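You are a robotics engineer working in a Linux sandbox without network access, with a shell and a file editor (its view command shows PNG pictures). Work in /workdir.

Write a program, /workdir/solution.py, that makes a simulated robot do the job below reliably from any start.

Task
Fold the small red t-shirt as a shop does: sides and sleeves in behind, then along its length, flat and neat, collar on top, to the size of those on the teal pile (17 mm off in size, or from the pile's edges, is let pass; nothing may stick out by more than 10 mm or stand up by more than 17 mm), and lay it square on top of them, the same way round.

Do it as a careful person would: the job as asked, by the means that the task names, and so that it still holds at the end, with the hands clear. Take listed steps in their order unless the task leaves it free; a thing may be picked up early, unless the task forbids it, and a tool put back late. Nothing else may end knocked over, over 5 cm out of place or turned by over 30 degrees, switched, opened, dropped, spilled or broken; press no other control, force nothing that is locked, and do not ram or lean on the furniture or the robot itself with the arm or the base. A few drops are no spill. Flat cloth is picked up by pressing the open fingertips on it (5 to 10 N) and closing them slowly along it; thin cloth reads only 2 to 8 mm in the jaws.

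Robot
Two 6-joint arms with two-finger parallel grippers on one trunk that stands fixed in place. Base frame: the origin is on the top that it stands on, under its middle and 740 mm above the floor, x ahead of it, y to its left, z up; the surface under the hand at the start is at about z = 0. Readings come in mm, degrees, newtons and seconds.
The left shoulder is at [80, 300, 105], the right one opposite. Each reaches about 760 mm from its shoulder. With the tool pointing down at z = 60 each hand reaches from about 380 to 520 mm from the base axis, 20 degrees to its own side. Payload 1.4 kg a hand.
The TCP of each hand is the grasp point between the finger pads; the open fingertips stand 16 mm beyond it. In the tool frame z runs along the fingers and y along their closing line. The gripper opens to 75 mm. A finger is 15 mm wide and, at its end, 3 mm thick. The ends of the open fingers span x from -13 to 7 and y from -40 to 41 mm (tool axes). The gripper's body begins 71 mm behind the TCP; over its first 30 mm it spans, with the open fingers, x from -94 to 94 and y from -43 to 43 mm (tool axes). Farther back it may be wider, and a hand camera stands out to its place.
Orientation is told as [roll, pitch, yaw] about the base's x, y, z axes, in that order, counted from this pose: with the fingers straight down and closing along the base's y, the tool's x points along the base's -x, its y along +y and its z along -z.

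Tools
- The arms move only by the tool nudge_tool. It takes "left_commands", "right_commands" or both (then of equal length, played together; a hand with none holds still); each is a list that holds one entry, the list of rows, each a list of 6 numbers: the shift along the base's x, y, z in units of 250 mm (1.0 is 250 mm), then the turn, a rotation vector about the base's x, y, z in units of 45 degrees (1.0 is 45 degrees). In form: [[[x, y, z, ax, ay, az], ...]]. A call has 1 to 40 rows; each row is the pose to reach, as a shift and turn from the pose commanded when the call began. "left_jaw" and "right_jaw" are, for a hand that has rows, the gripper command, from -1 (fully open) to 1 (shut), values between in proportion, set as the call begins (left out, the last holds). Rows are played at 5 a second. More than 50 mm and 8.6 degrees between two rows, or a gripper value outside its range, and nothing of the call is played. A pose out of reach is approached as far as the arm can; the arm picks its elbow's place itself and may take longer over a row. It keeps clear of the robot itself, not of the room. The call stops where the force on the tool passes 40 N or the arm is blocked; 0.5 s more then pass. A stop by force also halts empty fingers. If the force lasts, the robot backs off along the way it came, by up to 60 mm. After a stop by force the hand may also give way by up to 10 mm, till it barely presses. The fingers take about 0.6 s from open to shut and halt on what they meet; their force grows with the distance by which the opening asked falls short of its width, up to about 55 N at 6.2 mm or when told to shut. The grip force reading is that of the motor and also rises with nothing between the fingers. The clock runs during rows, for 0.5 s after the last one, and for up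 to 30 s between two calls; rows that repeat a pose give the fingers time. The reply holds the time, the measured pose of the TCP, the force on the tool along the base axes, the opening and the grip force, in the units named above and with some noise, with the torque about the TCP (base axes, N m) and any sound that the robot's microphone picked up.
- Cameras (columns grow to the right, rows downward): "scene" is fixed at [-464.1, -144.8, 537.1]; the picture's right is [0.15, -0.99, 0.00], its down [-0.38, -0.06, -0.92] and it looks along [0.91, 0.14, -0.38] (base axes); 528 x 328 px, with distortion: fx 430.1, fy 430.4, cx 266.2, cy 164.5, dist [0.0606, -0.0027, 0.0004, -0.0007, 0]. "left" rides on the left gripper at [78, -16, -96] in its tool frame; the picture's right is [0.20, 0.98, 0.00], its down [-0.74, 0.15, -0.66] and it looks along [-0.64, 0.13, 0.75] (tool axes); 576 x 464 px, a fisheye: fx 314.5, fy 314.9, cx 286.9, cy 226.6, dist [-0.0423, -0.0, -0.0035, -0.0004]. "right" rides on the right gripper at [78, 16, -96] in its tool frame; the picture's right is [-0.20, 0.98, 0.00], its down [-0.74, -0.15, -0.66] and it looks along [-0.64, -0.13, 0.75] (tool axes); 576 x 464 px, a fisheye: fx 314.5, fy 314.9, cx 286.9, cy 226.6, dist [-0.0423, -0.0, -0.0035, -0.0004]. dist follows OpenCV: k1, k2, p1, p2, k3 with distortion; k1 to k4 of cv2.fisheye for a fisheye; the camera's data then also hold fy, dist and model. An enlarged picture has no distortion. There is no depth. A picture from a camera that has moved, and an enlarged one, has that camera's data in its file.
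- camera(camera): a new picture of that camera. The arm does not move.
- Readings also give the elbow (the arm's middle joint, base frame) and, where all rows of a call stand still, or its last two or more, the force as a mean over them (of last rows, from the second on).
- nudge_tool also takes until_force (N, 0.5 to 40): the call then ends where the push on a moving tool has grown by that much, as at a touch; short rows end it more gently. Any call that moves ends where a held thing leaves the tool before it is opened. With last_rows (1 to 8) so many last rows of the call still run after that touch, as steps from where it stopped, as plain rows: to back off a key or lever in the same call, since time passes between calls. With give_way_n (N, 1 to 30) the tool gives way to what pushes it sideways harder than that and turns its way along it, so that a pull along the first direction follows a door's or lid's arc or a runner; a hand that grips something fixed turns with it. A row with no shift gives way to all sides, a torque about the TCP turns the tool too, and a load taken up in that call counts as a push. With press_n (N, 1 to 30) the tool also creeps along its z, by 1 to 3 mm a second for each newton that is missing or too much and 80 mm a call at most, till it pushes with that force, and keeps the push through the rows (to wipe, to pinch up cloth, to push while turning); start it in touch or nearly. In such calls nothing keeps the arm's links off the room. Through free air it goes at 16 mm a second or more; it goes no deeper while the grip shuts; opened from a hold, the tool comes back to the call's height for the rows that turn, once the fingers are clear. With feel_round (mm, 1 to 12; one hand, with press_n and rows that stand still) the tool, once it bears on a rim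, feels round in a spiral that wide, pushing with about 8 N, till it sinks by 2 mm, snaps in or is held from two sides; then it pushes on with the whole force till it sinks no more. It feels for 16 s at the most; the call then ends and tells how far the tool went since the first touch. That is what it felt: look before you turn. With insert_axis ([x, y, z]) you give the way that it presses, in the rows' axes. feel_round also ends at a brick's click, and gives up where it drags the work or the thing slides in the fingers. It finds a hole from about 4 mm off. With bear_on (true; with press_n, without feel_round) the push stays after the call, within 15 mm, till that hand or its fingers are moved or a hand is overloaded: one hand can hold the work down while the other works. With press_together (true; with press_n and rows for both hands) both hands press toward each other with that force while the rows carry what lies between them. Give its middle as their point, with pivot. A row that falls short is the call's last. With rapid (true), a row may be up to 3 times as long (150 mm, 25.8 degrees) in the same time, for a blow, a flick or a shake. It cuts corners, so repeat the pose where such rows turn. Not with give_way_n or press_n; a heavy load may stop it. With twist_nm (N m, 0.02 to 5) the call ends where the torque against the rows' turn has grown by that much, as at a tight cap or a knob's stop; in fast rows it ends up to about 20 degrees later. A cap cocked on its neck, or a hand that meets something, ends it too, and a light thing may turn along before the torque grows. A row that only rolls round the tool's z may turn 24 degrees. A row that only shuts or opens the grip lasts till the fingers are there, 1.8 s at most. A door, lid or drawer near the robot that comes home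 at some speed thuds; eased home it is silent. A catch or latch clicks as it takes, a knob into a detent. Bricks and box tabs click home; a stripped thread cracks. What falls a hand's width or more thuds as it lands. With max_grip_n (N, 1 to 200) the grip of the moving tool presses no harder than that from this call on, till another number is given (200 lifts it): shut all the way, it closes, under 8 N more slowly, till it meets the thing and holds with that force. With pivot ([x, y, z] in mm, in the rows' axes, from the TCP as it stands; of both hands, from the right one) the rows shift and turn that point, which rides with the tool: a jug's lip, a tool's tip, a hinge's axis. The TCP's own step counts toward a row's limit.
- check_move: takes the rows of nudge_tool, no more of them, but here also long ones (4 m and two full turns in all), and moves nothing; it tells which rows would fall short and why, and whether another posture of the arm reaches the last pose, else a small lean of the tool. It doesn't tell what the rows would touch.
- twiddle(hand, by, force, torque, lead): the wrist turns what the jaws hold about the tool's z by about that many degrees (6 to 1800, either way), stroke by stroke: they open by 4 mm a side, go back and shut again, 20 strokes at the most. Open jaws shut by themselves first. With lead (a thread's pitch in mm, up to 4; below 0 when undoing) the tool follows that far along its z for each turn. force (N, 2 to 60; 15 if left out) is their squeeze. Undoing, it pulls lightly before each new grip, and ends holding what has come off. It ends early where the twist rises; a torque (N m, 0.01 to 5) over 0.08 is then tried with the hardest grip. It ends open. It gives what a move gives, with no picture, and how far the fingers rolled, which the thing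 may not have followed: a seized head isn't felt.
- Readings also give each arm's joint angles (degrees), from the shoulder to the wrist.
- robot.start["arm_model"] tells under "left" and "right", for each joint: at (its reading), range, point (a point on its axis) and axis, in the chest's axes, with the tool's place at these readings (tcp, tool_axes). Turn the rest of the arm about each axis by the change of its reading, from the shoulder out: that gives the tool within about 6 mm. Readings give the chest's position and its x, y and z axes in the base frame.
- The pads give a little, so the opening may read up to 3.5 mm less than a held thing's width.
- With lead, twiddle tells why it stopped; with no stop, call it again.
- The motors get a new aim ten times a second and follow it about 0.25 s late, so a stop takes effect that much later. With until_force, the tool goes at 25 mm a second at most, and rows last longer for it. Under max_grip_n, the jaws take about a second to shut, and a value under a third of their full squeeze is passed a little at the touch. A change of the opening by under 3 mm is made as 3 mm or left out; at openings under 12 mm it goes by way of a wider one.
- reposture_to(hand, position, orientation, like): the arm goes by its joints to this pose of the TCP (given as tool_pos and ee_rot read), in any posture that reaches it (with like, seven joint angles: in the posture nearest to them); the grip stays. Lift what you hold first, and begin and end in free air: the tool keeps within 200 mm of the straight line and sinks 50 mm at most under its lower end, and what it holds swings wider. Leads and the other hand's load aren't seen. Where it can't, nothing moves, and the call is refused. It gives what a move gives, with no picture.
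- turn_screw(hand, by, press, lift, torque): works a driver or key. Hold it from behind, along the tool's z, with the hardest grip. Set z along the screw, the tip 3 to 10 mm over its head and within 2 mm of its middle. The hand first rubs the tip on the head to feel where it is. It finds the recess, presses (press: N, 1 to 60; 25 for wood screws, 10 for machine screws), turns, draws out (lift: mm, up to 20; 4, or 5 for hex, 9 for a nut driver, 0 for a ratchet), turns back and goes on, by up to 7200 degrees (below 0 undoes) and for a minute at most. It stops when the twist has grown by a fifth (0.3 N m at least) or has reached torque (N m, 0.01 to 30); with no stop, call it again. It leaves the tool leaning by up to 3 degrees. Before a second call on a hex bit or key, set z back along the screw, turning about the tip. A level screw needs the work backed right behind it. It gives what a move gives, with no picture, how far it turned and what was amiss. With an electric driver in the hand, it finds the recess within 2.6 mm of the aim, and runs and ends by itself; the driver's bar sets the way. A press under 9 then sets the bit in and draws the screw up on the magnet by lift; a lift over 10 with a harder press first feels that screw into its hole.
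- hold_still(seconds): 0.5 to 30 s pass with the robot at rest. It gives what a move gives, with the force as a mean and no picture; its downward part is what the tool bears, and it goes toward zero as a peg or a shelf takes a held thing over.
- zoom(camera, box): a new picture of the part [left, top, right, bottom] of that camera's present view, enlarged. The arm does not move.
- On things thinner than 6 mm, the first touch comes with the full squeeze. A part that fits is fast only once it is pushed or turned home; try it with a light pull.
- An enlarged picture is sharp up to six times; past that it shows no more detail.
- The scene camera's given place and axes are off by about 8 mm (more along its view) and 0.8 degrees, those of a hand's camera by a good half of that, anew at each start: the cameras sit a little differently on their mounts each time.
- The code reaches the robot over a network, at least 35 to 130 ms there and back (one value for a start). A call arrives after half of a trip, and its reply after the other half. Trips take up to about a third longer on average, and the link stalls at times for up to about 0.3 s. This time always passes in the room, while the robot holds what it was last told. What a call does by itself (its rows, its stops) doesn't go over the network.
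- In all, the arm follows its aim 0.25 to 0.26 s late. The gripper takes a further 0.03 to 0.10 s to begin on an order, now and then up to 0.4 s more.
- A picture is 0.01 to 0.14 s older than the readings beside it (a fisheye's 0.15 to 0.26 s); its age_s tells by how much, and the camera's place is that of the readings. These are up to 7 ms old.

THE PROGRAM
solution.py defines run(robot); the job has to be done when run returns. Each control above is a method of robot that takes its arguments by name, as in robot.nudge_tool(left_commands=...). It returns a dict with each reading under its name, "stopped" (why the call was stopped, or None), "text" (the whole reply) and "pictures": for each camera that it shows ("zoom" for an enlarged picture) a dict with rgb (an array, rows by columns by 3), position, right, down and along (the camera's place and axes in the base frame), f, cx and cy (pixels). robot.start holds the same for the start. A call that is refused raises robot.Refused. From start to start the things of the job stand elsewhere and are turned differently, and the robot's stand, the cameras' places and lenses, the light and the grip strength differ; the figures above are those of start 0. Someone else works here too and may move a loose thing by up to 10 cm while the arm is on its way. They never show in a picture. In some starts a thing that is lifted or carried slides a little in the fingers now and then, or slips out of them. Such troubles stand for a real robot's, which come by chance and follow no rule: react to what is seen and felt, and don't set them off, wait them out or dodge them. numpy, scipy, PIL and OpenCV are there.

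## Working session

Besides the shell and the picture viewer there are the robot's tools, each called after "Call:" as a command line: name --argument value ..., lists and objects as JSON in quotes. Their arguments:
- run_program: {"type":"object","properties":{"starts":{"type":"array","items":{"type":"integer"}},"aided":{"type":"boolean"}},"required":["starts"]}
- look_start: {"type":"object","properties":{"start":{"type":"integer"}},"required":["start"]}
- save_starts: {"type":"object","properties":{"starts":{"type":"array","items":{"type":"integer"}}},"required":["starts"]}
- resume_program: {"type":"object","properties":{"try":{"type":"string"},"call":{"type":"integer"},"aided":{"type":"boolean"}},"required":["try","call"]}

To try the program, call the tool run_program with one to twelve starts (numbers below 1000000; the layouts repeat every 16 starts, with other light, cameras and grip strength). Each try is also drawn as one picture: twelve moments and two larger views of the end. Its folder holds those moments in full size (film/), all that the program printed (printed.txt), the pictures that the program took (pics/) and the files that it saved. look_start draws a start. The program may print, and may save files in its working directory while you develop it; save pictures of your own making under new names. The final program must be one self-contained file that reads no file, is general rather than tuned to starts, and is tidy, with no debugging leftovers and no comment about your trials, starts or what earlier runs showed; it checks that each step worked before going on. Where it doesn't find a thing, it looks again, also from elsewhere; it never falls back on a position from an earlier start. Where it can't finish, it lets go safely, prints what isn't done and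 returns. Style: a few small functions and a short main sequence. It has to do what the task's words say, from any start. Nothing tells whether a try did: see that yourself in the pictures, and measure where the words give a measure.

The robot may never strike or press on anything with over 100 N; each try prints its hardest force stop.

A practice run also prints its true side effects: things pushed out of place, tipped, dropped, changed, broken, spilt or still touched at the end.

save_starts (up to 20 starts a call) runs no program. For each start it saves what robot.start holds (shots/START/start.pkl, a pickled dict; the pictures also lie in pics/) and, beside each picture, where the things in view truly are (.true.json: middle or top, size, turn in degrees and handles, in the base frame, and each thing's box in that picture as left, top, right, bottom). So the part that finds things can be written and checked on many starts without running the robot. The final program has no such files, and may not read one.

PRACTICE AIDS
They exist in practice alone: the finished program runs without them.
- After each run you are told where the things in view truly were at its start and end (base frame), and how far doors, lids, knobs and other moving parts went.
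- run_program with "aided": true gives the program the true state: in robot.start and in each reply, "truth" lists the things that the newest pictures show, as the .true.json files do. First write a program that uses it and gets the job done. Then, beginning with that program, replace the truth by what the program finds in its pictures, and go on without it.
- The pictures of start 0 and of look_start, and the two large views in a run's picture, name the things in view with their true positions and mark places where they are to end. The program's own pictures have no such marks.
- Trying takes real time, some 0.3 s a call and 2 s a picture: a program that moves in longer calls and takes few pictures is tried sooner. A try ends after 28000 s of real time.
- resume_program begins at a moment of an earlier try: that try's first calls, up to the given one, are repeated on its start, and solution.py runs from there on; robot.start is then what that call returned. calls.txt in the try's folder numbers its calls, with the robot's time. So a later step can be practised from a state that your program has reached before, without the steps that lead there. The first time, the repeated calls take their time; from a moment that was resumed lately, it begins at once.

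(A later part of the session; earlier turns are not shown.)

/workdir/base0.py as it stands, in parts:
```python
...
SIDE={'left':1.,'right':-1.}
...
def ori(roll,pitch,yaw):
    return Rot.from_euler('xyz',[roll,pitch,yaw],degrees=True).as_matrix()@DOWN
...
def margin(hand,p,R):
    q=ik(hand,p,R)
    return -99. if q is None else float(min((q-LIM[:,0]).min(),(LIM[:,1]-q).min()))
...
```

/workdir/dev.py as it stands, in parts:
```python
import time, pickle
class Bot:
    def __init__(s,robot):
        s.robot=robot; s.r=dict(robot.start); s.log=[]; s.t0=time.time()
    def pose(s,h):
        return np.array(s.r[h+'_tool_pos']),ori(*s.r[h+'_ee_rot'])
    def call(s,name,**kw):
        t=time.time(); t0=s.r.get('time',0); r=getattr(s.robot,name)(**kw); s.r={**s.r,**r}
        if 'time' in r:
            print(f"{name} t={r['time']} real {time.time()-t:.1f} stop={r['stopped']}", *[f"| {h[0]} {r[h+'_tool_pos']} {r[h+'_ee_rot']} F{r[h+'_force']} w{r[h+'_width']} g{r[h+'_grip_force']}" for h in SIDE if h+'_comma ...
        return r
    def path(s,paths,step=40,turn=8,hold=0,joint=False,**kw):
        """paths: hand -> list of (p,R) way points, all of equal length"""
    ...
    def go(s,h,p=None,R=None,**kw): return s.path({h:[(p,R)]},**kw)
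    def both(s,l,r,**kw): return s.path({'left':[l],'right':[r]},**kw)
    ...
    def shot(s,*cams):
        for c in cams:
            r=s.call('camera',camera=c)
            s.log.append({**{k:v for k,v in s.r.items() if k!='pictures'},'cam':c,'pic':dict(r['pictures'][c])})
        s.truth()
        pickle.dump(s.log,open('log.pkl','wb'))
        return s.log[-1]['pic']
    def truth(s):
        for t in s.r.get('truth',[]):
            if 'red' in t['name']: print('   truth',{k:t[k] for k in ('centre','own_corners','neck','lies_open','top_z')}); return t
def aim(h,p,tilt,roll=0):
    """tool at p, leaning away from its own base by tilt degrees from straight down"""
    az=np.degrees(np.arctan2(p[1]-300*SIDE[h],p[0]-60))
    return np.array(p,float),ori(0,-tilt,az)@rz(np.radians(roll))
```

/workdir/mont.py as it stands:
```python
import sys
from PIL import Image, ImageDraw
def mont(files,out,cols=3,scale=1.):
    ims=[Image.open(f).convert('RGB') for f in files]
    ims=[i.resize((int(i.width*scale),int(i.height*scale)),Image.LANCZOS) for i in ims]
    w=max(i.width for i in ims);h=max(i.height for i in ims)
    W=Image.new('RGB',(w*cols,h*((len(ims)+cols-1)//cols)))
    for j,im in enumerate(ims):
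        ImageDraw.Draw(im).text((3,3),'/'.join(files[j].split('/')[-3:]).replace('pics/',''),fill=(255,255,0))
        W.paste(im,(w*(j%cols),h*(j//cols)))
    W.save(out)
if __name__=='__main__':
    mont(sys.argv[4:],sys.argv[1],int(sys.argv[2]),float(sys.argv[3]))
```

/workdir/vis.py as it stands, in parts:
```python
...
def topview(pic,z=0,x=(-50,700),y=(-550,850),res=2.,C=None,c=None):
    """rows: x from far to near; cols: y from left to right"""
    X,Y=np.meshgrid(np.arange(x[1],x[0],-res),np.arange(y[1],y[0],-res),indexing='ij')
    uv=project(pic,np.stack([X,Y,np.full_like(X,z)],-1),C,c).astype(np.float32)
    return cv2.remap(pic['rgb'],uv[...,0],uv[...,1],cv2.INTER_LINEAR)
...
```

```bash
cd /workdir; ls -l --time-style=full-iso runs/00[789]*/{solution.py,printed.txt,film.png}
```

```text
-rw-r--r-- 1 agent agent 1235857 1970-01-01 00:00:00.000000000 +0000 runs/007_start10/film.png
-rw-r--r-- 1 agent agent    4388 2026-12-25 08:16:53.060835431 +0000 runs/007_start10/printed.txt
-rw-r--r-- 1 agent agent    6808 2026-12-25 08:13:57.264857058 +0000 runs/007_start10/solution.py
-rw-r--r-- 1 agent agent 1312772 1970-01-01 00:00:00.000000000 +0000 runs/007_start11/film.png
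-rw-r--r-- 1 agent agent    4391 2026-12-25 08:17:03.092835334 +0000 runs/007_start11/printed.txt
-rw-r--r-- 1 agent agent    6808 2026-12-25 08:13:56.878086318 +0000 runs/007_start11/solution.py
-rw-r--r-- 1 agent agent 1235833 1970-01-01 00:00:00.000000000 +0000 runs/007_start13/film.png
-rw-r--r-- 1 agent agent    5154 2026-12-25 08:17:41.704834958 +0000 runs/007_start13/printed.txt
-rw-r--r-- 1 agent agent    6808 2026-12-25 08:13:57.068417475 +0000 runs/007_start13/solution.py
```

```bash
cd /workdir; ls runs/007_start13/pics/*.png | xargs -n1 basename | tr '\n' ' '; python3 mont.py v/a.png 4 .8 $(ls runs/007_start13/pics/*.png | tail -n +4 | head -16); head -22 runs/007_start13/printed.txt | cut -c1-220
```

```text
000_left.png 000_right.png 000_scene.png 007_left.png 008_scene.png 010_left.png 012_left.png 014_left.png 019_right.png 020_scene.png 022_right.png 024_right.png 027_right.png 029_scene.png 030_left.png 031_right.png    truth {'centre': [347.0, -228.0, 43.0], 'own_corners': [[378.0, -211.0, 8.0], [343.0, -259.0, 7.0], [329.0, -322.0, 7.0], [333.0, -165.0, 7.0]], 'neck': [328.0, -256.0, 59.0], 'lies_open': 0.17, 'top_z': 129.0}
nudge_tool t=2.5 real 2.5 stop=None | l [228.3, 229.3, 260.5] [-0.3, -59.9, -22.7] F[0.6, 1.8, 2.2] w75.0 g0.0 | r [318.6, -277.5, 190.3] [-0.2, -14.8, 29.5] F[3.0, -0.8, 3.1] w75.0 g0.0
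nudge_tool t=3.4 real 1.1 stop=None | r [323.8, -228.5, 162.7] [0.6, -10.6, 15.9] F[-0.5, -0.4, 0.2] w75.0 g0.0
nudge_tool t=4.8 real 8.1 stop=None | r [327.1, -227.5, 83.6] [-0.1, 0.1, 15.0] F[0.8, 1.1, 1.3] w75.0 g0.0
nudge_tool t=7.0 real 17.3 stop=None | r [327.7, -227.7, 81.9] [-0.3, 0.2, 14.9] F[1.1, 0.8, -0.2] w6.6 g32.0
nudge_tool t=10.3 real 29.6 stop=None | r [378.7, 46.4, 493.1] [23.7, -87.8, 23.2] F[-2.6, -2.3, -4.4] w6.5 g32.4
   truth {'centre': [382.0, 75.0, 436.0], 'own_corners': [[409.0, 110.0, 267.0], [384.0, 85.0, 257.0], [434.0, 27.0, 413.0], [334.0, 134.0, 348.0]], 'neck': [390.0, 49.0, 509.0], 'lies_open': 0.12, 'top_z': 573.0}
   truth {'centre': [382.0, 75.0, 436.0], 'own_corners': [[409.0, 110.0, 267.0], [384.0, 85.0, 257.0], [434.0, 27.0, 413.0], [334.0, 134.0, 348.0]], 'neck': [390.0, 49.0, 509.0], 'lies_open': 0.12, 'top_z': 573.0}
   truth {'centre': [382.0, 75.0, 436.0], 'own_corners': [[409.0, 110.0, 267.0], [384.0, 85.0, 257.0], [434.0, 27.0, 413.0], [334.0, 134.0, 348.0]], 'neck': [390.0, 49.0, 509.0], 'lies_open': 0.12, 'top_z': 573.0}
nudge_tool t=11.9 real 8.3 stop=None | l [312.1, 136.6, 297.0] [-5.0, -79.9, -27.8] F[0.1, 0.1, 1.3] w75.0 g0.1
   truth {'centre': [383.0, 73.0, 436.0], 'own_corners': [[417.0, 106.0, 268.0], [391.0, 84.0, 257.0], [431.0, 25.0, 413.0], [338.0, 133.0, 347.0]], 'neck': [388.0, 47.0, 508.0], 'lies_open': 0.12, 'top_z': 573.0}
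   truth {'centre': [383.0, 73.0, 436.0], 'own_corners': [[417.0, 106.0, 268.0], [391.0, 84.0, 257.0], [431.0, 25.0, 413.0], [338.0, 133.0, 347.0]], 'neck': [388.0, 47.0, 508.0], 'lies_open': 0.12, 'top_z': 573.0}
nudge_tool t=13.4 real 7.6 stop=None | l [397.2, 80.0, 270.5] [2.9, -79.6, -36.9] F[-1.0, -1.2, 0.6] w75.0 g0.0
   truth {'centre': [387.0, 69.0, 436.0], 'own_corners': [[438.0, 94.0, 271.0], [401.0, 79.0, 257.0], [428.0, 17.0, 414.0], [366.0, 117.0, 341.0]], 'neck': [387.0, 45.0, 509.0], 'lies_open': 0.11, 'top_z': 574.0}
nudge_tool t=15.1 real 11.7 stop=None | l [398.3, 79.3, 272.8] [4.2, -79.9, -38.4] F[-1.2, 0.3, -1.8] w32.4 g51.9
   truth {'centre': [386.0, 68.0, 436.0], 'own_corners': [[429.0, 84.0, 268.0], [398.0, 73.0, 257.0], [427.0, 19.0, 414.0], [357.0, 121.0, 342.0]], 'neck': [386.0, 45.0, 508.0], 'lies_open': 0.11, 'top_z': 574.0}
nudge_tool t=16.8 real 16.2 stop=None | l [332.4, 164.6, 396.9] [0.8, -84.7, -27.5] F[-0.9, -1.7, -4.0] w32.4 g51.8
nudge_tool t=18.0 real 12.1 stop=None | r [377.9, 48.4, 499.7] [11.7, -89.3, 35.8] F[0.2, -0.2, -0.9] w74.6 g0.1
nudge_tool t=20.2 real 14.6 stop=None | l [379.9, 121.9, 577.2] [-176.9, -76.1, 148.7] F[-1.0, 0.4, -5.4] w32.4 g51.8 | r [233.5, -124.7, 335.4] [-0.4, -70.9, 46.0] F[1.5, -1.0, -2.1] w74.6 g0.1
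   truth {'centre': [360.0, 109.0, 465.0], 'own_corners': [[422.0, 143.0, 385.0], [425.0, 138.0, 240.0], [334.0, 47.0, 283.0], [312.0, 173.0, 618.0]], 'neck': [370.0, 105.0, 500.0], 'lies_open': 0.12, 'top_z': 670.0}
   truth {'centre': [360.0, 109.0, 465.0], 'own_corners': [[422.0, 143.0, 385.0], [425.0, 138.0, 240.0], [334.0, 47.0, 283.0], [312.0, 173.0, 618.0]], 'neck': [370.0, 105.0, 500.0], 'lies_open': 0.12, 'top_z': 670.0}
nudge_tool t=22.6 real 11.3 stop=None | r [366.3, 67.9, 413.1] [1.9, -78.7, 47.8] F[-2.7, -3.0, -5.4] w74.6 g0.1
```

View /workdir/v/a.png

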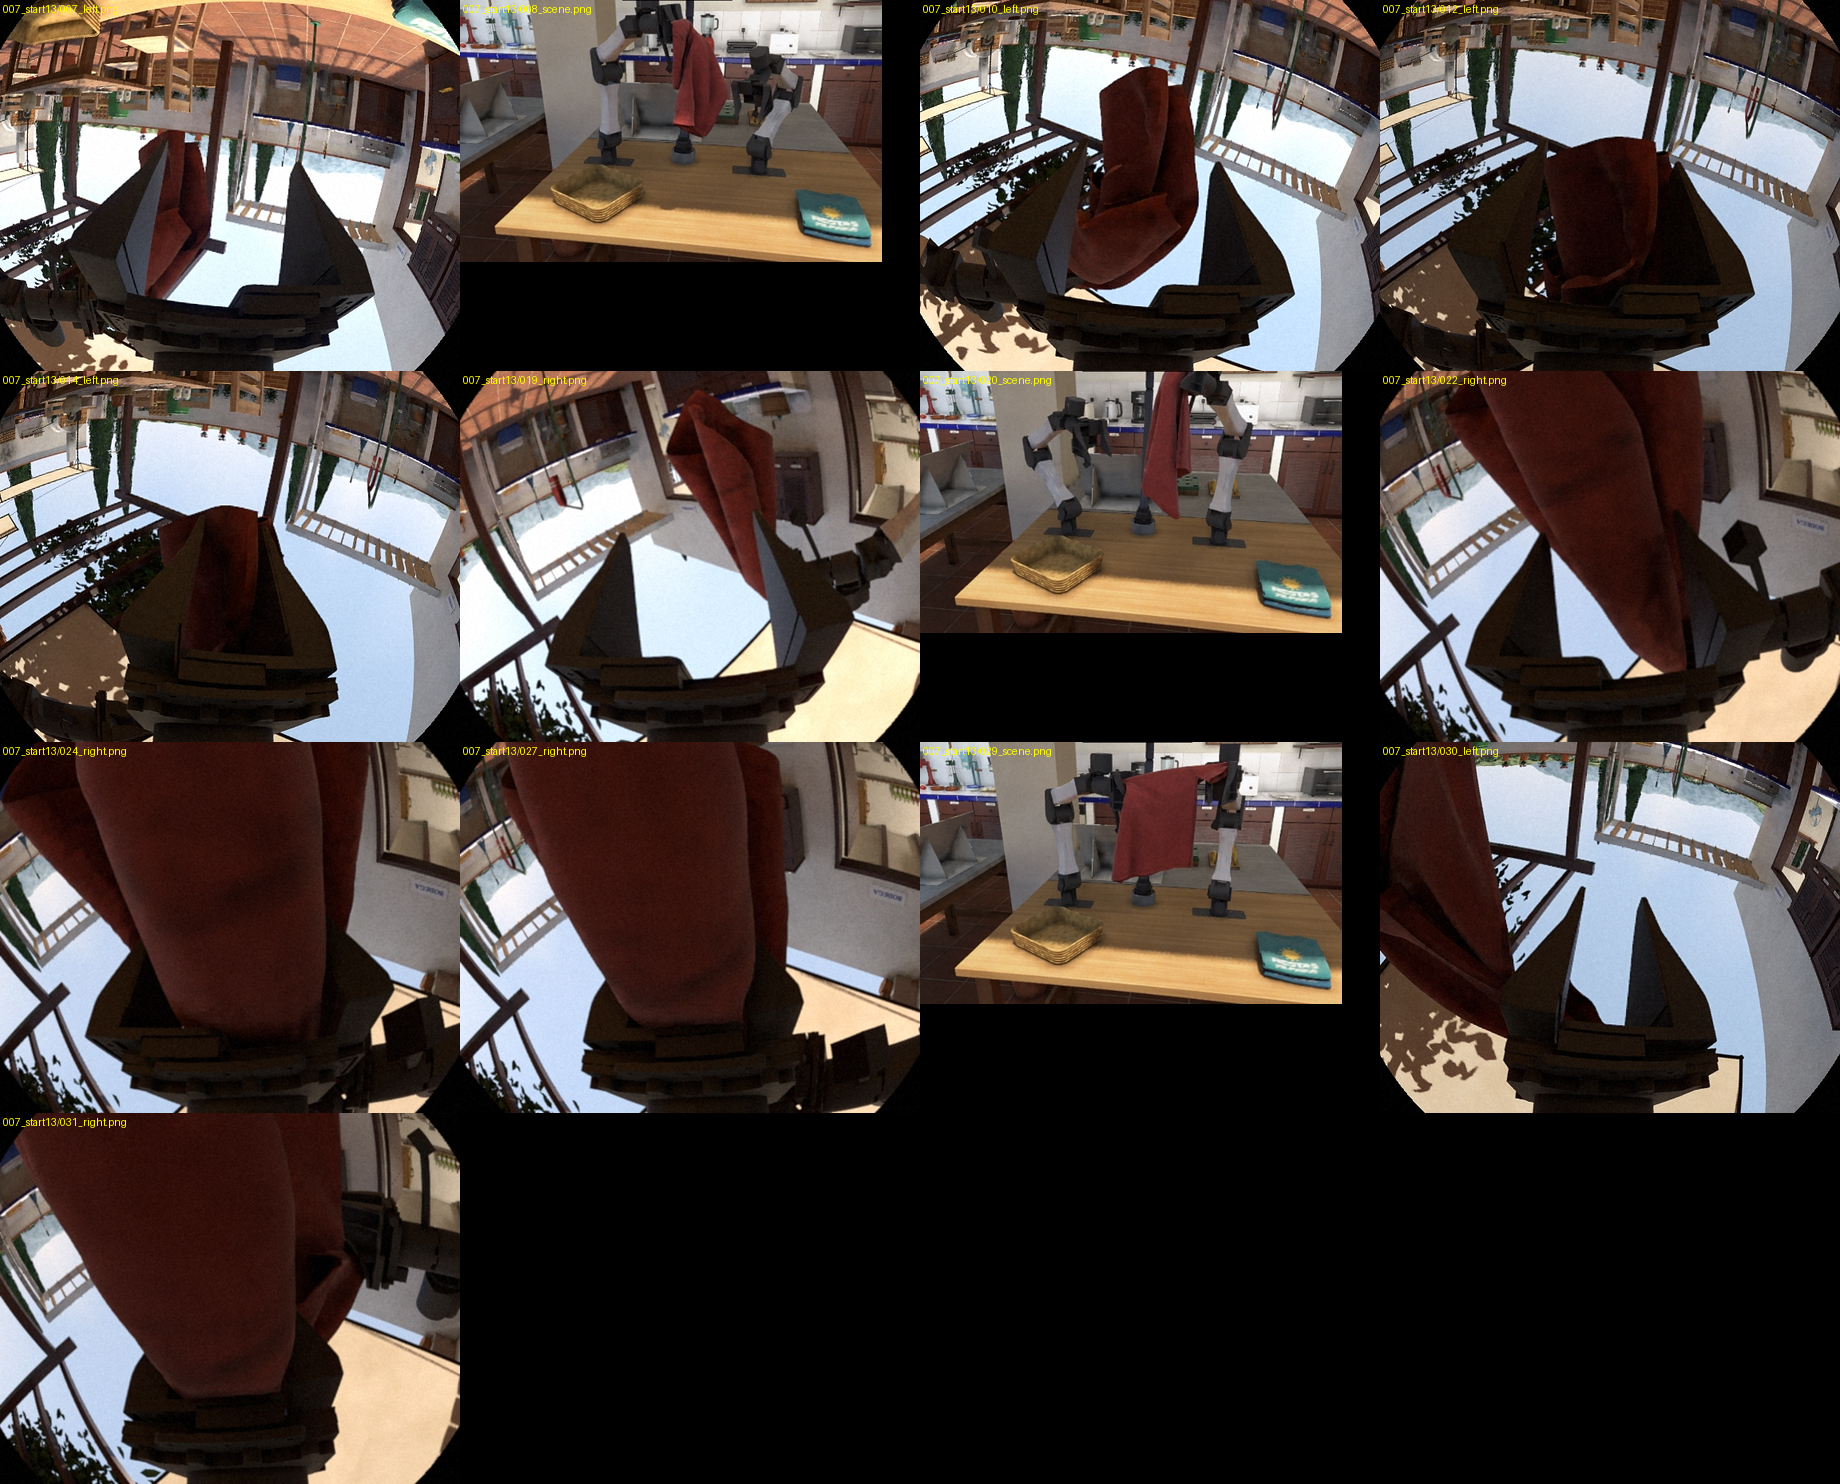

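```bash
cd /workdir && cat base0.py dev.py - > solution.py <<'EOF'
def run(robot):
    b=Bot(robot)
    b.path({'left':[aim('left',(480,260,260),70),aim('left',(330,260,130),45),aim('left',(220,260,60),25)],
            'right':[aim('right',(470,50,260),70),aim('right',(320,50,130),45),aim('right',(210,50,60),25)]},joint=True)
    b.call('nudge_tool',left_commands=[[[0]*6]],right_commands=[[[0]*6]],left_jaw=-1,right_jaw=-1)
    b.shot('scene')
    b.both(aim('left',(200,300,150),10),aim('right',(170,0,170),20),joint=True)
    b.shot('scene','left','right')
    b.both(((250,190,150),ori(0,-5,-10)),aim('right',(250,-200,170),20),joint=True)
    b.shot('scene','left')
    b.go('left',(370,170,130),ori(0,-5,-10),joint=True)
    b.shot('left')
    r=robot.zoom(camera='scene',box=[150,170,380,300])
EOF
```

```text
(no output)
```

Call:
resume_program --try "007_start13" --call 28 --aided true

```text
start 13: the program ran to its end; ended at 39 s after 13 calls; force stops 0; side effects: none; picture: runs/008_start13/film.png
truly, at the start (base frame, mm): small red t-shirt middle [347.0, -228.0, 43.0], its own corners (two of the hem, then the upper outer ends) [[378.0, -211.0, 8.0], [343.0, -259.0, 7.0], [329.0, -322.0, 7.0], [333.0, -165.0, 7.0]], the middle of its top edge [328.0, -256.0, 59.0], 17% lying open; shallow washing basket middle [346.0, -239.0, 28.0], turned 63.0 degrees; folded teal t-shirt middle [342.0, 481.0, 31.0], turned 84.0 degrees; folded teal t-shirt middle [344.0, 495.0, 10.0], turned 82.0 degrees
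truly, at the end (base frame, mm): small red t-shirt middle [273.0, 106.0, 16.0], its own corners (two of the hem, then the upper outer ends) [[375.0, 192.0, 8.0], [378.0, -17.0, 2.0], [188.0, -4.0, 1.0], [316.0, 313.0, 3.0]], the middle of its top edge [233.0, 128.0, 2.0], 41% lying open; shallow washing basket middle [346.0, -239.0, 28.0], turned 63.0 degrees; folded teal t-shirt middle [342.0, 481.0, 31.0], turned 84.0 degrees; folded teal t-shirt middle [344.0, 495.0, 10.0], turned 82.0 degrees
nudge_tool t=32.2 real 28.3 stop=None | l [272.1, 283.2, 110.0] [7.4, -39.2, -10.9] F[0.2, 0.8, 1.2] w32.0 g50.5 | r [243.7, 23.4, 109.3] [-6.2, -34.9, 63.0] F[0.8, 0.8, 0.2] w31.9 g50.4
nudge_tool t=33.4 real 15.6 stop=None | l [270.4, 285.2, 109.4] [7.9, -38.8, -10.8] F[0.7, 0.5, 0.2] w75.0 g0.1 | r [242.5, 20.9, 107.9] [-6.2, -34.1, 62.8] F[-0.6, -1.7, -0.6] w75.0 g0.1
   truth {'centre': [273.0, 106.0, 16.0], 'own_corners': [[375.0, 192.0, 8.0], [378.0, -17.0, 2.0], [188.0, -4.0, 1.0], [316.0, 313.0, 3.0]], 'neck': [233.0, 128.0, 2.0], 'lies_open': 0.41, 'top_z': 59.0}
nudge_tool t=35.0 real 4.1 stop=None | l [199.6, 301.5, 151.1] [0.5, -10.2, 0.5] F[-2.2, -0.6, -2.9] w75.0 g0.1 | r [173.1, -1.8, 167.4] [-0.4, -19.9, 69.5] F[1.1, 3.1, 1.6] w75.0 g0.1
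   truth {'centre': [273.0, 106.0, 16.0], 'own_corners': [[375.0, 192.0, 8.0], [378.0, -17.0, 2.0], [188.0, -4.0, 1.0], [316.0, 313.0, 3.0]], 'neck': [233.0, 128.0, 2.0], 'lies_open': 0.41, 'top_z': 59.0}
nudge_tool t=37.3 real 1.6 stop=None | l [247.1, 191.0, 149.0] [-0.4, -4.6, -9.9] F[-2.2, 2.6, -3.7] w75.0 g0.0 | r [249.3, -199.0, 168.8] [-0.3, -20.2, 28.0] F[2.1, 1.9, 1.8] w75.0 g0.0
   truth {'centre': [273.0, 106.0, 16.0], 'own_corners': [[375.0, 192.0, 8.0], [378.0, -17.0, 2.0], [188.0, -4.0, 1.0], [316.0, 313.0, 3.0]], 'neck': [233.0, 128.0, 2.0], 'lies_open': 0.41, 'top_z': 59.0}
nudge_tool t=38.9 real 1.4 stop=None | l [369.2, 170.1, 131.4] [0.1, -4.9, -9.8] F[-4.7, 1.0, -2.4] w75.0 g0.1
   truth {'centre': [273.0, 106.0, 16.0], 'own_corners': [[375.0, 192.0, 8.0], [378.0, -17.0, 2.0], [188.0, -4.0, 1.0], [316.0, 313.0, 3.0]], 'neck': [233.0, 128.0, 2.0], 'lies_open': 0.41, 'top_z': 59.0}
```

```bash
cd /workdir; ls runs/008*/pics/*.png | xargs -n1 basename | tr '\n' ' '; python3 mont.py v/a.png 3 1 $(ls runs/008*/pics/*.png | tail -n 6)
```

```text
033_right.png 037_scene.png 039_scene.png 040_left.png 041_right.png 043_scene.png 044_left.png 046_left.png 047_zoom.png 
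```

View /workdir/v/a.png

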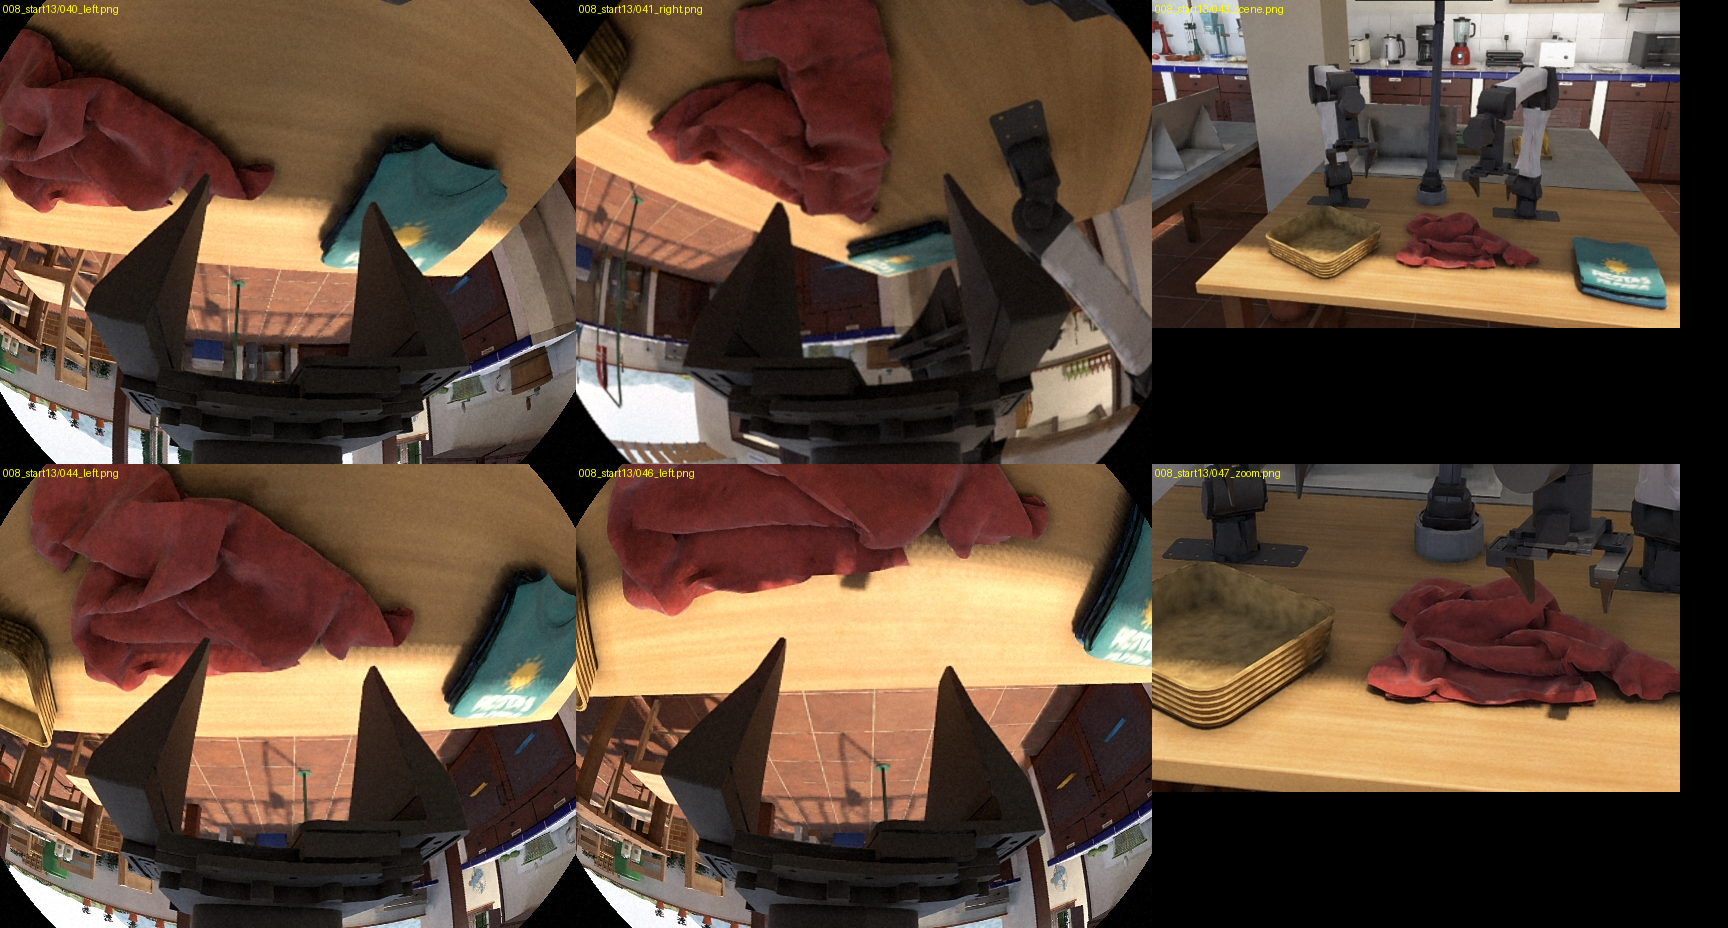

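```bash
cd /workdir && python3 - <<'EOF'
s=open('dev.py').read()
s=s.replace("        return r\n    def path","""            ex=[l for l in r['text'].split('\\n') if not l.startswith(('time','left_','right_','chest','left joints','right joints'))]
            if ex: print('   TEXT',ex)
        return r
    def path""",1)
open('dev.py','w').write(s)
EOF
cat >> dev.py <<'EOF'
def lean(h,p,close_az,tilt=None):
    """tool over p, closing along the horizontal direction close_az; leans as little as the reach needs"""
    best=None
    for t in ([tilt] if tilt is not None else range(0,40,5)):
        for a in (close_az-90,close_az+90):
            R=ori(0,-t,a); m=min(margin(h,np.array(p,float),R),margin(h,np.array(p,float)+[0,0,40],R))
            if best is None or m>best[0]: best=(m,R)
        if best[0]>4: break
    return best[1]
def pinch(b,goals,opening=50,force=6):
    hs=list(goals); j=1-2*opening/75
    b.path({h:[(goals[h][0]+[0,0,75],goals[h][1])] for h in hs},joint=True,**{h+'_jaw':j for h in hs})
    b.path({h:[(goals[h][0]+[0,0,28],goals[h][1])] for h in hs},step=25)
    b.call('nudge_tool',**{h+'_commands':[[[0]*6]*7] for h in hs},press_n=force)
    b.shot(*hs)
    b.call('nudge_tool',**{h+'_commands':[[[0]*6]*1] for h in hs},**{h+'_jaw':1 for h in hs},press_n=force)
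    b.shot(*hs)
EOF
cat base0.py dev.py - > solution.py <<'EOF'
def run(robot):
    b=Bot(robot); b.shot('scene')
    t=b.truth(); A=np.array(t['own_corners'][0]);B=np.array(t['own_corners'][1]); A[2]=B[2]=0
    A+=[-12,-12,0]; B+=[-12,12,0]
    b.both(aim('left',(340,230,120),10),aim('right',(340,-40,120),10),joint=True)
    pinch(b,{'left':(A,lean('left',A+[0,0,16],70)),'right':(B,lean('right',B+[0,0,16],115))})
    b.path({'left':[aim('left',A+[0,0,80],15),aim('left',(400,230,400),75)],'right':[aim('right',B+[0,0,80],15),aim('right',(400,0,400),75)]},joint=True)
    b.shot('scene')
    b.both(((400,238,400),None),((400,-8,400),None))
    b.shot('scene')
    robot.zoom(camera='scene',box=[120,20,420,220])
    b.path({'left':[aim('left',(500,230,300),65),aim('left',(330,230,150),35),aim('left',(200,230,40),15)],
            'right':[aim('right',(500,0,300),65),aim('right',(330,0,150),35),aim('right',(200,0,40),15)]},joint=True)
    b.call('nudge_tool',left_commands=[[[0]*6]],right_commands=[[[0]*6]],left_jaw=-1,right_jaw=-1)
    b.both(aim('left',(200,300,150),10),aim('right',(170,-50,170),20),joint=True)
    b.shot('scene','left','right')
    b.both(((250,130,150),ori(0,-5,-10)),aim('right',(250,-250,170),20),joint=True)
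    b.shot('scene','left')
    b.go('left',(370,130,130),ori(0,-5,-10),joint=True)
    b.shot('left')
    r=robot.zoom(camera='scene',box=[150,170,400,300])
EOF
```

```text
(no output)
```

Call:
resume_program --try "008_start13" --call 12 --aided true

```text
start 13: the program ran to its end; ended at 43 s after 27 calls; force stops 0; side effects: none; picture: runs/009_start13/film.png
truly, at the start (base frame, mm): small red t-shirt middle [347.0, -228.0, 43.0], its own corners (two of the hem, then the upper outer ends) [[378.0, -211.0, 8.0], [343.0, -259.0, 7.0], [329.0, -322.0, 7.0], [333.0, -165.0, 7.0]], the middle of its top edge [328.0, -256.0, 59.0], 17% lying open; shallow washing basket middle [346.0, -239.0, 28.0], turned 63.0 degrees; folded teal t-shirt middle [342.0, 481.0, 31.0], turned 84.0 degrees; folded teal t-shirt middle [344.0, 495.0, 10.0], turned 82.0 degrees
truly, at the end (base frame, mm): small red t-shirt middle [351.0, 26.0, 21.0], its own corners (two of the hem, then the upper outer ends) [[439.0, 28.0, 35.0], [481.0, 58.0, 11.0], [489.0, 36.0, 1.0], [347.0, 103.0, 13.0]], the middle of its top edge [352.0, -55.0, 1.0], 29% lying open; shallow washing basket middle [346.0, -239.0, 28.0], turned 63.0 degrees; folded teal t-shirt middle [342.0, 481.0, 31.0], turned 84.0 degrees; folded teal t-shirt middle [344.0, 495.0, 10.0], turned 82.0 degrees
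0, 7.0]], 'neck': [369.0, -49.0, 2.0], 'lies_open': 0.27, 'top_z': 53.0}
  !! margin left -99.0
  !! margin right -99.0
nudge_tool t=31.3 real 11.4 stop=None | l [392.7, 187.2, 168.8] [0.5, -6.9, -16.2] F[-6.1, 1.4, -4.1] w0.0 g39.5 | r [379.9, 13.0, 124.6] [-0.1, -8.3, 36.7] F[2.4, 2.4, 0.0] w2.0 g51.9
   TEXT ['right hand out of reach, approached as far as the arm can: row 4 (row 4: joint 4 at its end (1 is at the shoulder); short by 37.0 mm and 0.0 degrees)', 'the right forearm leant on something, up to 5 N', 'stops so far: 2']
   truth {'centre': [374.0, 32.0, 32.0], 'own_corners': [[492.0, 141.0, 8.0], [402.0, 124.0, 2.0], [411.0, -2.0, 2.0], [323.0, 152.0, 6.0]], 'neck': [367.0, -50.0, 2.0], 'lies_open': 0.27, 'top_z': 137.0}
nudge_tool t=35.8 real 27.6 stop=None | l [237.3, 222.9, 66.1] [-0.2, -20.4, -24.0] F[-1.2, 1.5, -0.3] w0.0 g39.5 | r [228.8, 9.6, 71.6] [-0.1, -22.1, 61.6] F[-1.2, -3.8, -0.1] w2.0 g52.3
   TEXT ["left hand out of reach, approached as far as the arm can: row 18 (row 18: the arm would meet the robot's body; short by 10.0 mm and 1.0 degrees)", 'stops so far: 2']
nudge_tool t=37.0 real 8.2 stop=None | l [235.8, 223.8, 64.8] [-0.4, -20.0, -23.8] F[-0.1, -1.3, 0.4] w75.0 g0.0 | r [225.5, 9.5, 70.3] [0.0, -21.8, 61.7] F[0.2, 0.5, 1.1] w75.0 g0.1
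   TEXT ['stops so far: 2']
nudge_tool t=38.4 real 5.1 stop=None | l [200.6, 299.6, 149.8] [0.4, -9.8, -0.2] F[-1.1, -1.4, -2.6] w75.0 g0.1 | r [173.0, -47.8, 161.7] [0.3, -19.3, 66.5] F[0.0, 1.1, -1.1] w75.0 g0.1
   TEXT ['stops so far: 2']
   truth {'centre': [351.0, 26.0, 21.0], 'own_corners': [[439.0, 28.0, 35.0], [481.0, 58.0, 11.0], [489.0, 36.0, 1.0], [347.0, 103.0, 13.0]], 'neck': [352.0, -55.0, 1.0], 'lies_open': 0.29, 'top_z': 73.0}
nudge_tool t=40.9 real 2.3 stop=None | l [247.2, 133.1, 147.9] [-0.3, -5.1, -9.7] F[-3.3, 2.1, -2.5] w75.0 g0.0 | r [250.9, -252.2, 173.9] [-0.1, -20.5, 13.9] F[0.5, 0.8, 1.2] w75.0 g0.0
   TEXT ['stops so far: 2']
   truth {'centre': [351.0, 26.0, 21.0], 'own_corners': [[439.0, 28.0, 35.0], [481.0, 58.0, 11.0], [489.0, 36.0, 1.0], [347.0, 103.0, 13.0]], 'neck': [352.0, -55.0, 1.0], 'lies_open': 0.29, 'top_z': 73.0}
nudge_tool t=42.6 real 1.7 stop=None | l [371.1, 126.6, 132.8] [0.2, -5.4, -9.9] F[-7.2, 2.8, -3.4] w75.0 g0.0
   TEXT ['stops so far: 2']
   truth {'centre': [351.0, 26.0, 21.0], 'own_corners': [[439.0, 28.0, 35.0], [481.0, 58.0, 11.0], [489.0, 36.0, 1.0], [347.0, 103.0, 13.0]], 'neck': [352.0, -55.0, 1.0], 'lies_open': 0.29, 'top_z': 73.0}
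```

```bash
cd /workdir; cat runs/008*/calls.txt | tr '\n' ';'; cut -c1-250 runs/009*/printed.txt; ls runs/009*/pics/*.png | xargs -n1 basename | tr '\n' ' '; python3 mont.py v/a.png 4 .8 $(ls runs/009*/pics/*.png | tail -n 16)
```

```text
1 2.5 s nudge_tool;2 3.4 s nudge_tool;3 4.8 s nudge_tool;4 7.0 s nudge_tool;5 10.3 s nudge_tool;6 10.3 s camera;7 10.4 s camera;8 11.9 s nudge_tool;9 11.9 s camera;10 13.4 s nudge_tool;11 13.4 s camera;12 15.1 s nudge_tool;13 15.2 s camera;14 16.8 s nudge_tool;15 18.0 s nudge_tool;16 20.2 s nudge_tool;17 20.3 s camera;18 20.6 s camera;19 22.6 s nudge_tool;20 22.7 s camera;21 24.2 s nudge_tool;22 24.3 s camera;23 26.3 s nudge_tool;24 26.4 s camera;25 28.3 s nudge_tool;26 28.4 s camera;27 28.4 s camera;28 28.6 s camera;29 32.2 s nudge_tool;30 33.4 s nudge_tool;31 33.5 s camera;32 35.0 s nudge_tool;33 35.0 s camera;34 35.1 s camera;35 35.2 s camera;36 37.3 s nudge_tool;37 37.4 s camera;38 37.5 s camera;39 38.9 s nudge_tool;40 39.0 s camera;41 39.2 s zoom;   truth {'centre': [386.0, 68.0, 436.0], 'own_corners': [[429.0, 84.0, 268.0], [398.0, 73.0, 257.0], [427.0, 19.0, 414.0], [357.0, 121.0, 342.0]], 'neck': [386.0, 45.0, 508.0], 'lies_open': 0.11, 'top_z': 574.0}
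   truth {'centre': [386.0, 68.0, 436.0], 'own_corners': [[429.0, 84.0, 268.0], [398.0, 73.0, 257.0], [427.0, 19.0, 414.0], [357.0, 121.0, 342.0]], 'neck': [386.0, 45.0, 508.0], 'lies_open': 0.11, 'top_z': 574.0}
nudge_tool t=18.4 real 33.0 stop=None | l [328.6, 214.2, 116.2] [-3.0, -8.6, -16.9] F[-6.9, -4.0, -3.6] w32.0 g50.2 | r [364.8, -3.4, 142.8] [2.7, -21.9, 42.8] F[2.5, 5.9, 2.2] w6.6 g32.4
nudge_tool t=19.6 real 11.7 stop=stopped in row 4 (left hand): the arm was blocked (arm near the other arm); the commanded pose is now the measured one | l [379.7, 184.5, 123.9] [0.4, -7.9, -15.0] F[2.7, -0.8, 1.0] w50.0 g0.1 | r [356.3, -6.7, 105.9]
   TEXT ['stops so far: 1', 'stopped in row 4 (left hand): the arm was blocked (arm near the other arm); the commanded pose is now the measured one']
nudge_tool t=20.8 real 6.7 stop=stopped in row 3 (left hand): the arm was blocked (arm near the other arm); the commanded pose is now the measured one | l [384.4, 166.0, 106.3] [0.4, -6.2, -15.8] F[1.8, -0.9, 0.9] w50.0 g0.1 | r [362.2, 8.2, 97.6] [0
   TEXT ['left hand out of reach, approached as far as the arm can: row 3 (row 3: the arm would meet the other arm; short by 12.0 mm and 1.0 degrees)', 'right hand out of reach, approached as far as the arm can: row 3 (row 3: the arm would meet the o
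nudge_tool t=22.8 real 14.0 stop=None | l [385.5, 166.1, 89.2] [0.4, -6.6, -15.7] F[-3.3, 0.2, -0.4] w50.0 g0.0 | r [364.1, 9.8, 81.8] [0.1, -10.0, 35.2] F[0.5, -0.7, 0.4] w49.9 g0.1
   TEXT ['stops so far: 2']
   truth {'centre': [369.0, 28.0, 23.0], 'own_corners': [[491.0, 139.0, 8.0], [401.0, 124.0, 2.0], [410.0, -5.0, 1.0], [322.0, 151.0, 7.0]], 'neck': [369.0, -48.0, 2.0], 'lies_open': 0.28, 'top_z': 76.0}
nudge_tool t=28.7 real 48.8 stop=None | l [396.2, 163.7, 20.5] [0.3, -7.4, -15.5] F[0.4, 1.1, 0.9] w0.0 g39.6 | r [371.4, 16.4, 30.9] [0.3, -10.8, 35.1] F[-1.5, -0.4, 6.2] w2.0 g51.6
   TEXT ['stops so far: 2']
   truth {'centre': [371.0, 31.0, 18.0], 'own_corners': [[492.0, 139.0, 8.0], [402.0, 124.0, 2.0], [410.0, -5.0, 1.0], [322.0, 151.0, 7.0]], 'neck': [369.0, -49.0, 2.0], 'lies_open': 0.27, 'top_z': 53.0}
nudge_tool t=29.7 real 8.5 stop=None | l [398.8, 168.0, 20.1] [0.3, -7.3, -15.0] F[-0.7, 3.3, 2.0] w0.0 g39.3 | r [371.1, 18.6, 33.3] [0.0, -9.3, 36.2] F[-5.5, -5.4, 2.3] w2.0 g51.9
   TEXT ['left hand out of reach, approached as far as the arm can: row 1 (row 1: the arm would meet the other arm; short by 32.0 mm and 5.0 degrees)', 'right hand out of reach, approached as far as the arm can: row 1 (row 1: the arm would meet the o
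   truth {'centre': [371.0, 31.0, 18.0], 'own_corners': [[492.0, 140.0, 8.0], [402.0, 124.0, 2.0], [410.0, -5.0, 1.0], [321.0, 151.0, 7.0]], 'neck': [369.0, -49.0, 2.0], 'lies_open': 0.27, 'top_z': 53.0}
  !! margin left -99.0
  !! margin right -99.0
nudge_tool t=31.3 real 11.4 stop=None | l [392.7, 187.2, 168.8] [0.5, -6.9, -16.2] F[-6.1, 1.4, -4.1] w0.0 g39.5 | r [379.9, 13.0, 124.6] [-0.1, -8.3, 36.7] F[2.4, 2.4, 0.0] w2.0 g51.9
   TEXT ['right hand out of reach, approached as far as the arm can: row 4 (row 4: joint 4 at its end (1 is at the shoulder); short by 37.0 mm and 0.0 degrees)', 'the right forearm leant on something, up to 5 N', 'stops so far: 2']
   truth {'centre': [374.0, 32.0, 32.0], 'own_corners': [[492.0, 141.0, 8.0], [402.0, 124.0, 2.0], [411.0, -2.0, 2.0], [323.0, 152.0, 6.0]], 'neck': [367.0, -50.0, 2.0], 'lies_open': 0.27, 'top_z': 137.0}
nudge_tool t=35.8 real 27.6 stop=None | l [237.3, 222.9, 66.1] [-0.2, -20.4, -24.0] F[-1.2, 1.5, -0.3] w0.0 g39.5 | r [228.8, 9.6, 71.6] [-0.1, -22.1, 61.6] F[-1.2, -3.8, -0.1] w2.0 g52.3
   TEXT ["left hand out of reach, approached as far as the arm can: row 18 (row 18: the arm would meet the robot's body; short by 10.0 mm and 1.0 degrees)", 'stops so far: 2']
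nudge_tool t=37.0 real 8.2 stop=None | l [235.8, 223.8, 64.8] [-0.4, -20.0, -23.8] F[-0.1, -1.3, 0.4] w75.0 g0.0 | r [225.5, 9.5, 70.3] [0.0, -21.8, 61.7] F[0.2, 0.5, 1.1] w75.0 g0.1
   TEXT ['stops so far: 2']
nudge_tool t=38.4 real 5.1 stop=None | l [200.6, 299.6, 149.8] [0.4, -9.8, -0.2] F[-1.1, -1.4, -2.6] w75.0 g0.1 | r [173.0, -47.8, 161.7] [0.3, -19.3, 66.5] F[0.0, 1.1, -1.1] w75.0 g0.1
   TEXT ['stops so far: 2']
   truth {'centre': [351.0, 26.0, 21.0], 'own_corners': [[439.0, 28.0, 35.0], [481.0, 58.0, 11.0], [489.0, 36.0, 1.0], [347.0, 103.0, 13.0]], 'neck': [352.0, -55.0, 1.0], 'lies_open': 0.29, 'top_z': 73.0}
nudge_tool t=40.9 real 2.3 stop=None | l [247.2, 133.1, 147.9] [-0.3, -5.1, -9.7] F[-3.3, 2.1, -2.5] w75.0 g0.0 | r [250.9, -252.2, 173.9] [-0.1, -20.5, 13.9] F[0.5, 0.8, 1.2] w75.0 g0.0
   TEXT ['stops so far: 2']
   truth {'centre': [351.0, 26.0, 21.0], 'own_corners': [[439.0, 28.0, 35.0], [481.0, 58.0, 11.0], [489.0, 36.0, 1.0], [347.0, 103.0, 13.0]], 'neck': [352.0, -55.0, 1.0], 'lies_open': 0.29, 'top_z': 73.0}
nudge_tool t=42.6 real 1.7 stop=None | l [371.1, 126.6, 132.8] [0.2, -5.4, -9.9] F[-7.2, 2.8, -3.4] w75.0 g0.0
   TEXT ['stops so far: 2']
   truth {'centre': [351.0, 26.0, 21.0], 'own_corners': [[439.0, 28.0, 35.0], [481.0, 58.0, 11.0], [489.0, 36.0, 1.0], [347.0, 103.0, 13.0]], 'neck': [352.0, -55.0, 1.0], 'lies_open': 0.29, 'top_z': 73.0}
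016_scene.png 022_left.png 023_right.png 026_left.png 027_right.png 029_scene.png 031_scene.png 032_zoom.png 037_scene.png 038_left.png 039_right.png 041_scene.png 042_left.png 044_left.png 045_zoom.png 
```

```bash
cd /workdir
python3 - <<'EOF'
s=open('dev.py').read()
s=s.replace("'right joints'))]","'right joints','stops so'))]")
s=s.replace("""print(f"{name} t={r['time']} real {time.time()-t:.1f} stop={r['stopped']}", *[f"| {h[0]} {r[h+'_tool_pos']} {r[h+'_ee_rot']} F{r[h+'_force']} w{r[h+'_width']} g{r[h+'_grip_force']}" for h in SIDE if h+'_commands' in kw or kw.get('hand')==h])""",
"""print(f"#{s.n} t={r['time']} real {time.time()-t:.0f}", *[f"| {h[0]} {I(r[h+'_tool_pos'])} {I(r[h+'_ee_rot'])} F{I(r[h+'_force'])} w{r[h+'_width']} g{r[h+'_grip_force']:.0f}" for h in SIDE if h+'_commands' in kw or kw.get('hand')==h])""")
s=s.replace("t=time.time(); t0=s.r.get('time',0);","t=time.time(); s.n+=1;").replace("s.t0=time.time()","s.n=0; s.last=None")
s=s.replace("class Bot:","def I(v): return ','.join(str(int(round(x))) for x in v)\nclass Bot:")
s=s.replace("""print('   truth',{k:t[k] for k in ('centre','own_corners','neck','lies_open','top_z')}); return t""","""
                m='   truth '+' '.join(I(c) for c in t['own_corners'])+f" neck {I(t['neck'])} open {t['lies_open']} top {t['top_z']}"
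                if m!=s.last: print(m)
                s.last=m; return t""")
open('dev.py','w').write(s)
EOF
cat base0.py dev.py - > solution.py <<'EOF'
def run(robot):
    b=Bot(robot); b.shot('scene')
    t=b.truth(); A=np.array(t['own_corners'][0]);B=np.array(t['own_corners'][1]); A[2]=B[2]=0
    A+=[-12,-10,0]; B+=[-12,5,0]
    b.both(aim('left',(340,230,120),10),aim('right',(340,-40,120),10),joint=True)
    pinch(b,{'left':(A,lean('left',A+[0,0,16],70)),'right':(B,lean('right',B+[0,0,16],125))})
    b.path({'left':[aim('left',A+[0,10,80],15),aim('left',(400,215,400),75)],'right':[aim('right',B+[0,-10,80],15),aim('right',(400,-15,400),75)]},joint=True)
    b.shot('scene')
    robot.zoom(camera='scene',box=[120,20,420,220])
    b.path({'left':[aim('left',(510,200,300),65),aim('left',(350,200,150),35),aim('left',(220,200,35),5)],
            'right':[aim('right',(510,-30,300),65),aim('right',(350,-30,150),35),aim('right',(220,-30,35),5)]},joint=True)
    b.call('nudge_tool',left_commands=[[[0]*6]],right_commands=[[[0]*6]],left_jaw=-1,right_jaw=-1)
    b.both(aim('left',(230,300,150),10),aim('right',(200,-80,170),20),joint=True)
    b.shot('scene','left','right')
    b.both(((250,130,150),ori(0,-5,-10)),aim('right',(250,-250,170),20),joint=True)
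    b.shot('scene','left')
    b.go('left',(370,130,130),ori(0,-5,-10),joint=True)
    b.shot('left')
    r=robot.zoom(camera='scene',box=[150,170,400,300])
EOF
```

```text
(no output)
```

Call:
resume_program --try "008_start13" --call 40 --aided true

```text
start 13: the program ran to its end; ended at 62 s after 25 calls; force stops 0; side effects: none; picture: runs/010_start13/film.png
truly, at the start (base frame, mm): small red t-shirt middle [347.0, -228.0, 43.0], its own corners (two of the hem, then the upper outer ends) [[378.0, -211.0, 8.0], [343.0, -259.0, 7.0], [329.0, -322.0, 7.0], [333.0, -165.0, 7.0]], the middle of its top edge [328.0, -256.0, 59.0], 17% lying open; shallow washing basket middle [346.0, -239.0, 28.0], turned 63.0 degrees; folded teal t-shirt middle [342.0, 481.0, 31.0], turned 84.0 degrees; folded teal t-shirt middle [344.0, 495.0, 10.0], turned 82.0 degrees
truly, at the end (base frame, mm): small red t-shirt middle [340.0, 50.0, 18.0], its own corners (two of the hem, then the upper outer ends) [[237.0, 198.0, 17.0], [239.0, 16.0, 6.0], [462.0, -6.0, 13.0], [471.0, 179.0, 7.0]], the middle of its top edge [380.0, 54.0, 2.0], 41% lying open; shallow washing basket middle [346.0, -239.0, 28.0], turned 63.0 degrees; folded teal t-shirt middle [342.0, 481.0, 31.0], turned 84.0 degrees; folded teal t-shirt middle [344.0, 495.0, 10.0], turned 82.0 degrees
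   truth 375,192,8 378,-17,2 188,-4,1 316,313,3 neck 233,128,2 open 0.41 top 59.0
#2 t=41.1 real 2 | l 344,228,118 0,-10,-14 F1,-1,2 w75.0 g0 | r 338,-42,121 0,-9,42 F-5,-5,-3 w75.0 g0
#3 t=42.3 real 1 | l 362,185,76 0,0,-20 F1,1,0 w50.0 g0 | r 368,-8,80 0,-2,36 F-6,-5,-2 w50.0 g0
#4 t=43.5 real 4 | l 364,183,31 0,0,-20 F-4,2,0 w50.0 g0 | r 366,-12,27 0,1,35 F-6,-5,-1 w50.0 g0
#5 t=45.5 real 12 | l 365,182,18 0,0,-20 F2,-1,6 w49.9 g0 | r 365,-12,21 0,0,35 F2,2,5 w49.9 g0
   truth 376,193,5 378,-17,1 188,-4,1 316,313,3 neck 233,128,2 open 0.41 top 59.0
#8 t=47.9 real 14 | l 365,178,17 -1,0,-20 F2,0,8 w3.4 g52 | r 367,-8,21 1,-1,35 F1,2,9 w4.8 g52
   truth 372,176,4 369,5,1 188,-4,1 316,313,3 neck 233,128,2 open 0.39 top 57.0
#11 t=51.3 real 28 | l 396,197,389 -6,-75,-13 F-1,-3,0 w3.4 g52 | r 394,-5,367 3,-71,39 F4,6,3 w4.7 g52
   truth 405,192,396 401,21,393 418,15,61 343,202,64 neck 374,46,21 open 0.13 top 435.0
#13 t=55.2 real 57 | l 232,197,36 1,-9,-31 F-3,-3,0 w3.4 g52 | r 234,-13,54 -1,-14,59 F0,3,-1 w4.7 g52
#14 t=56.8 real 17 | l 225,215,34 5,-6,-32 F0,0,1 w75.0 g0 | r 225,-39,48 -2,-8,59 F0,2,0 w75.0 g0
#15 t=58.5 real 12 | l 227,306,148 1,-9,0 F1,-1,-4 w75.0 g0 | r 200,-84,167 -1,-19,58 F2,2,2 w75.0 g0
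   truth 237,198,17 239,16,6 462,-6,13 471,179,7 neck 380,54,2 open 0.41 top 67.0
#19 t=60.6 real 2 | l 250,131,154 -1,-6,-10 F-3,4,-3 w75.0 g0 | r 252,-251,173 0,-20,15 F2,0,3 w75.0 g0
#22 t=62.2 real 2 | l 370,129,130 1,-5,-10 F-6,2,-4 w75.0 g0
```

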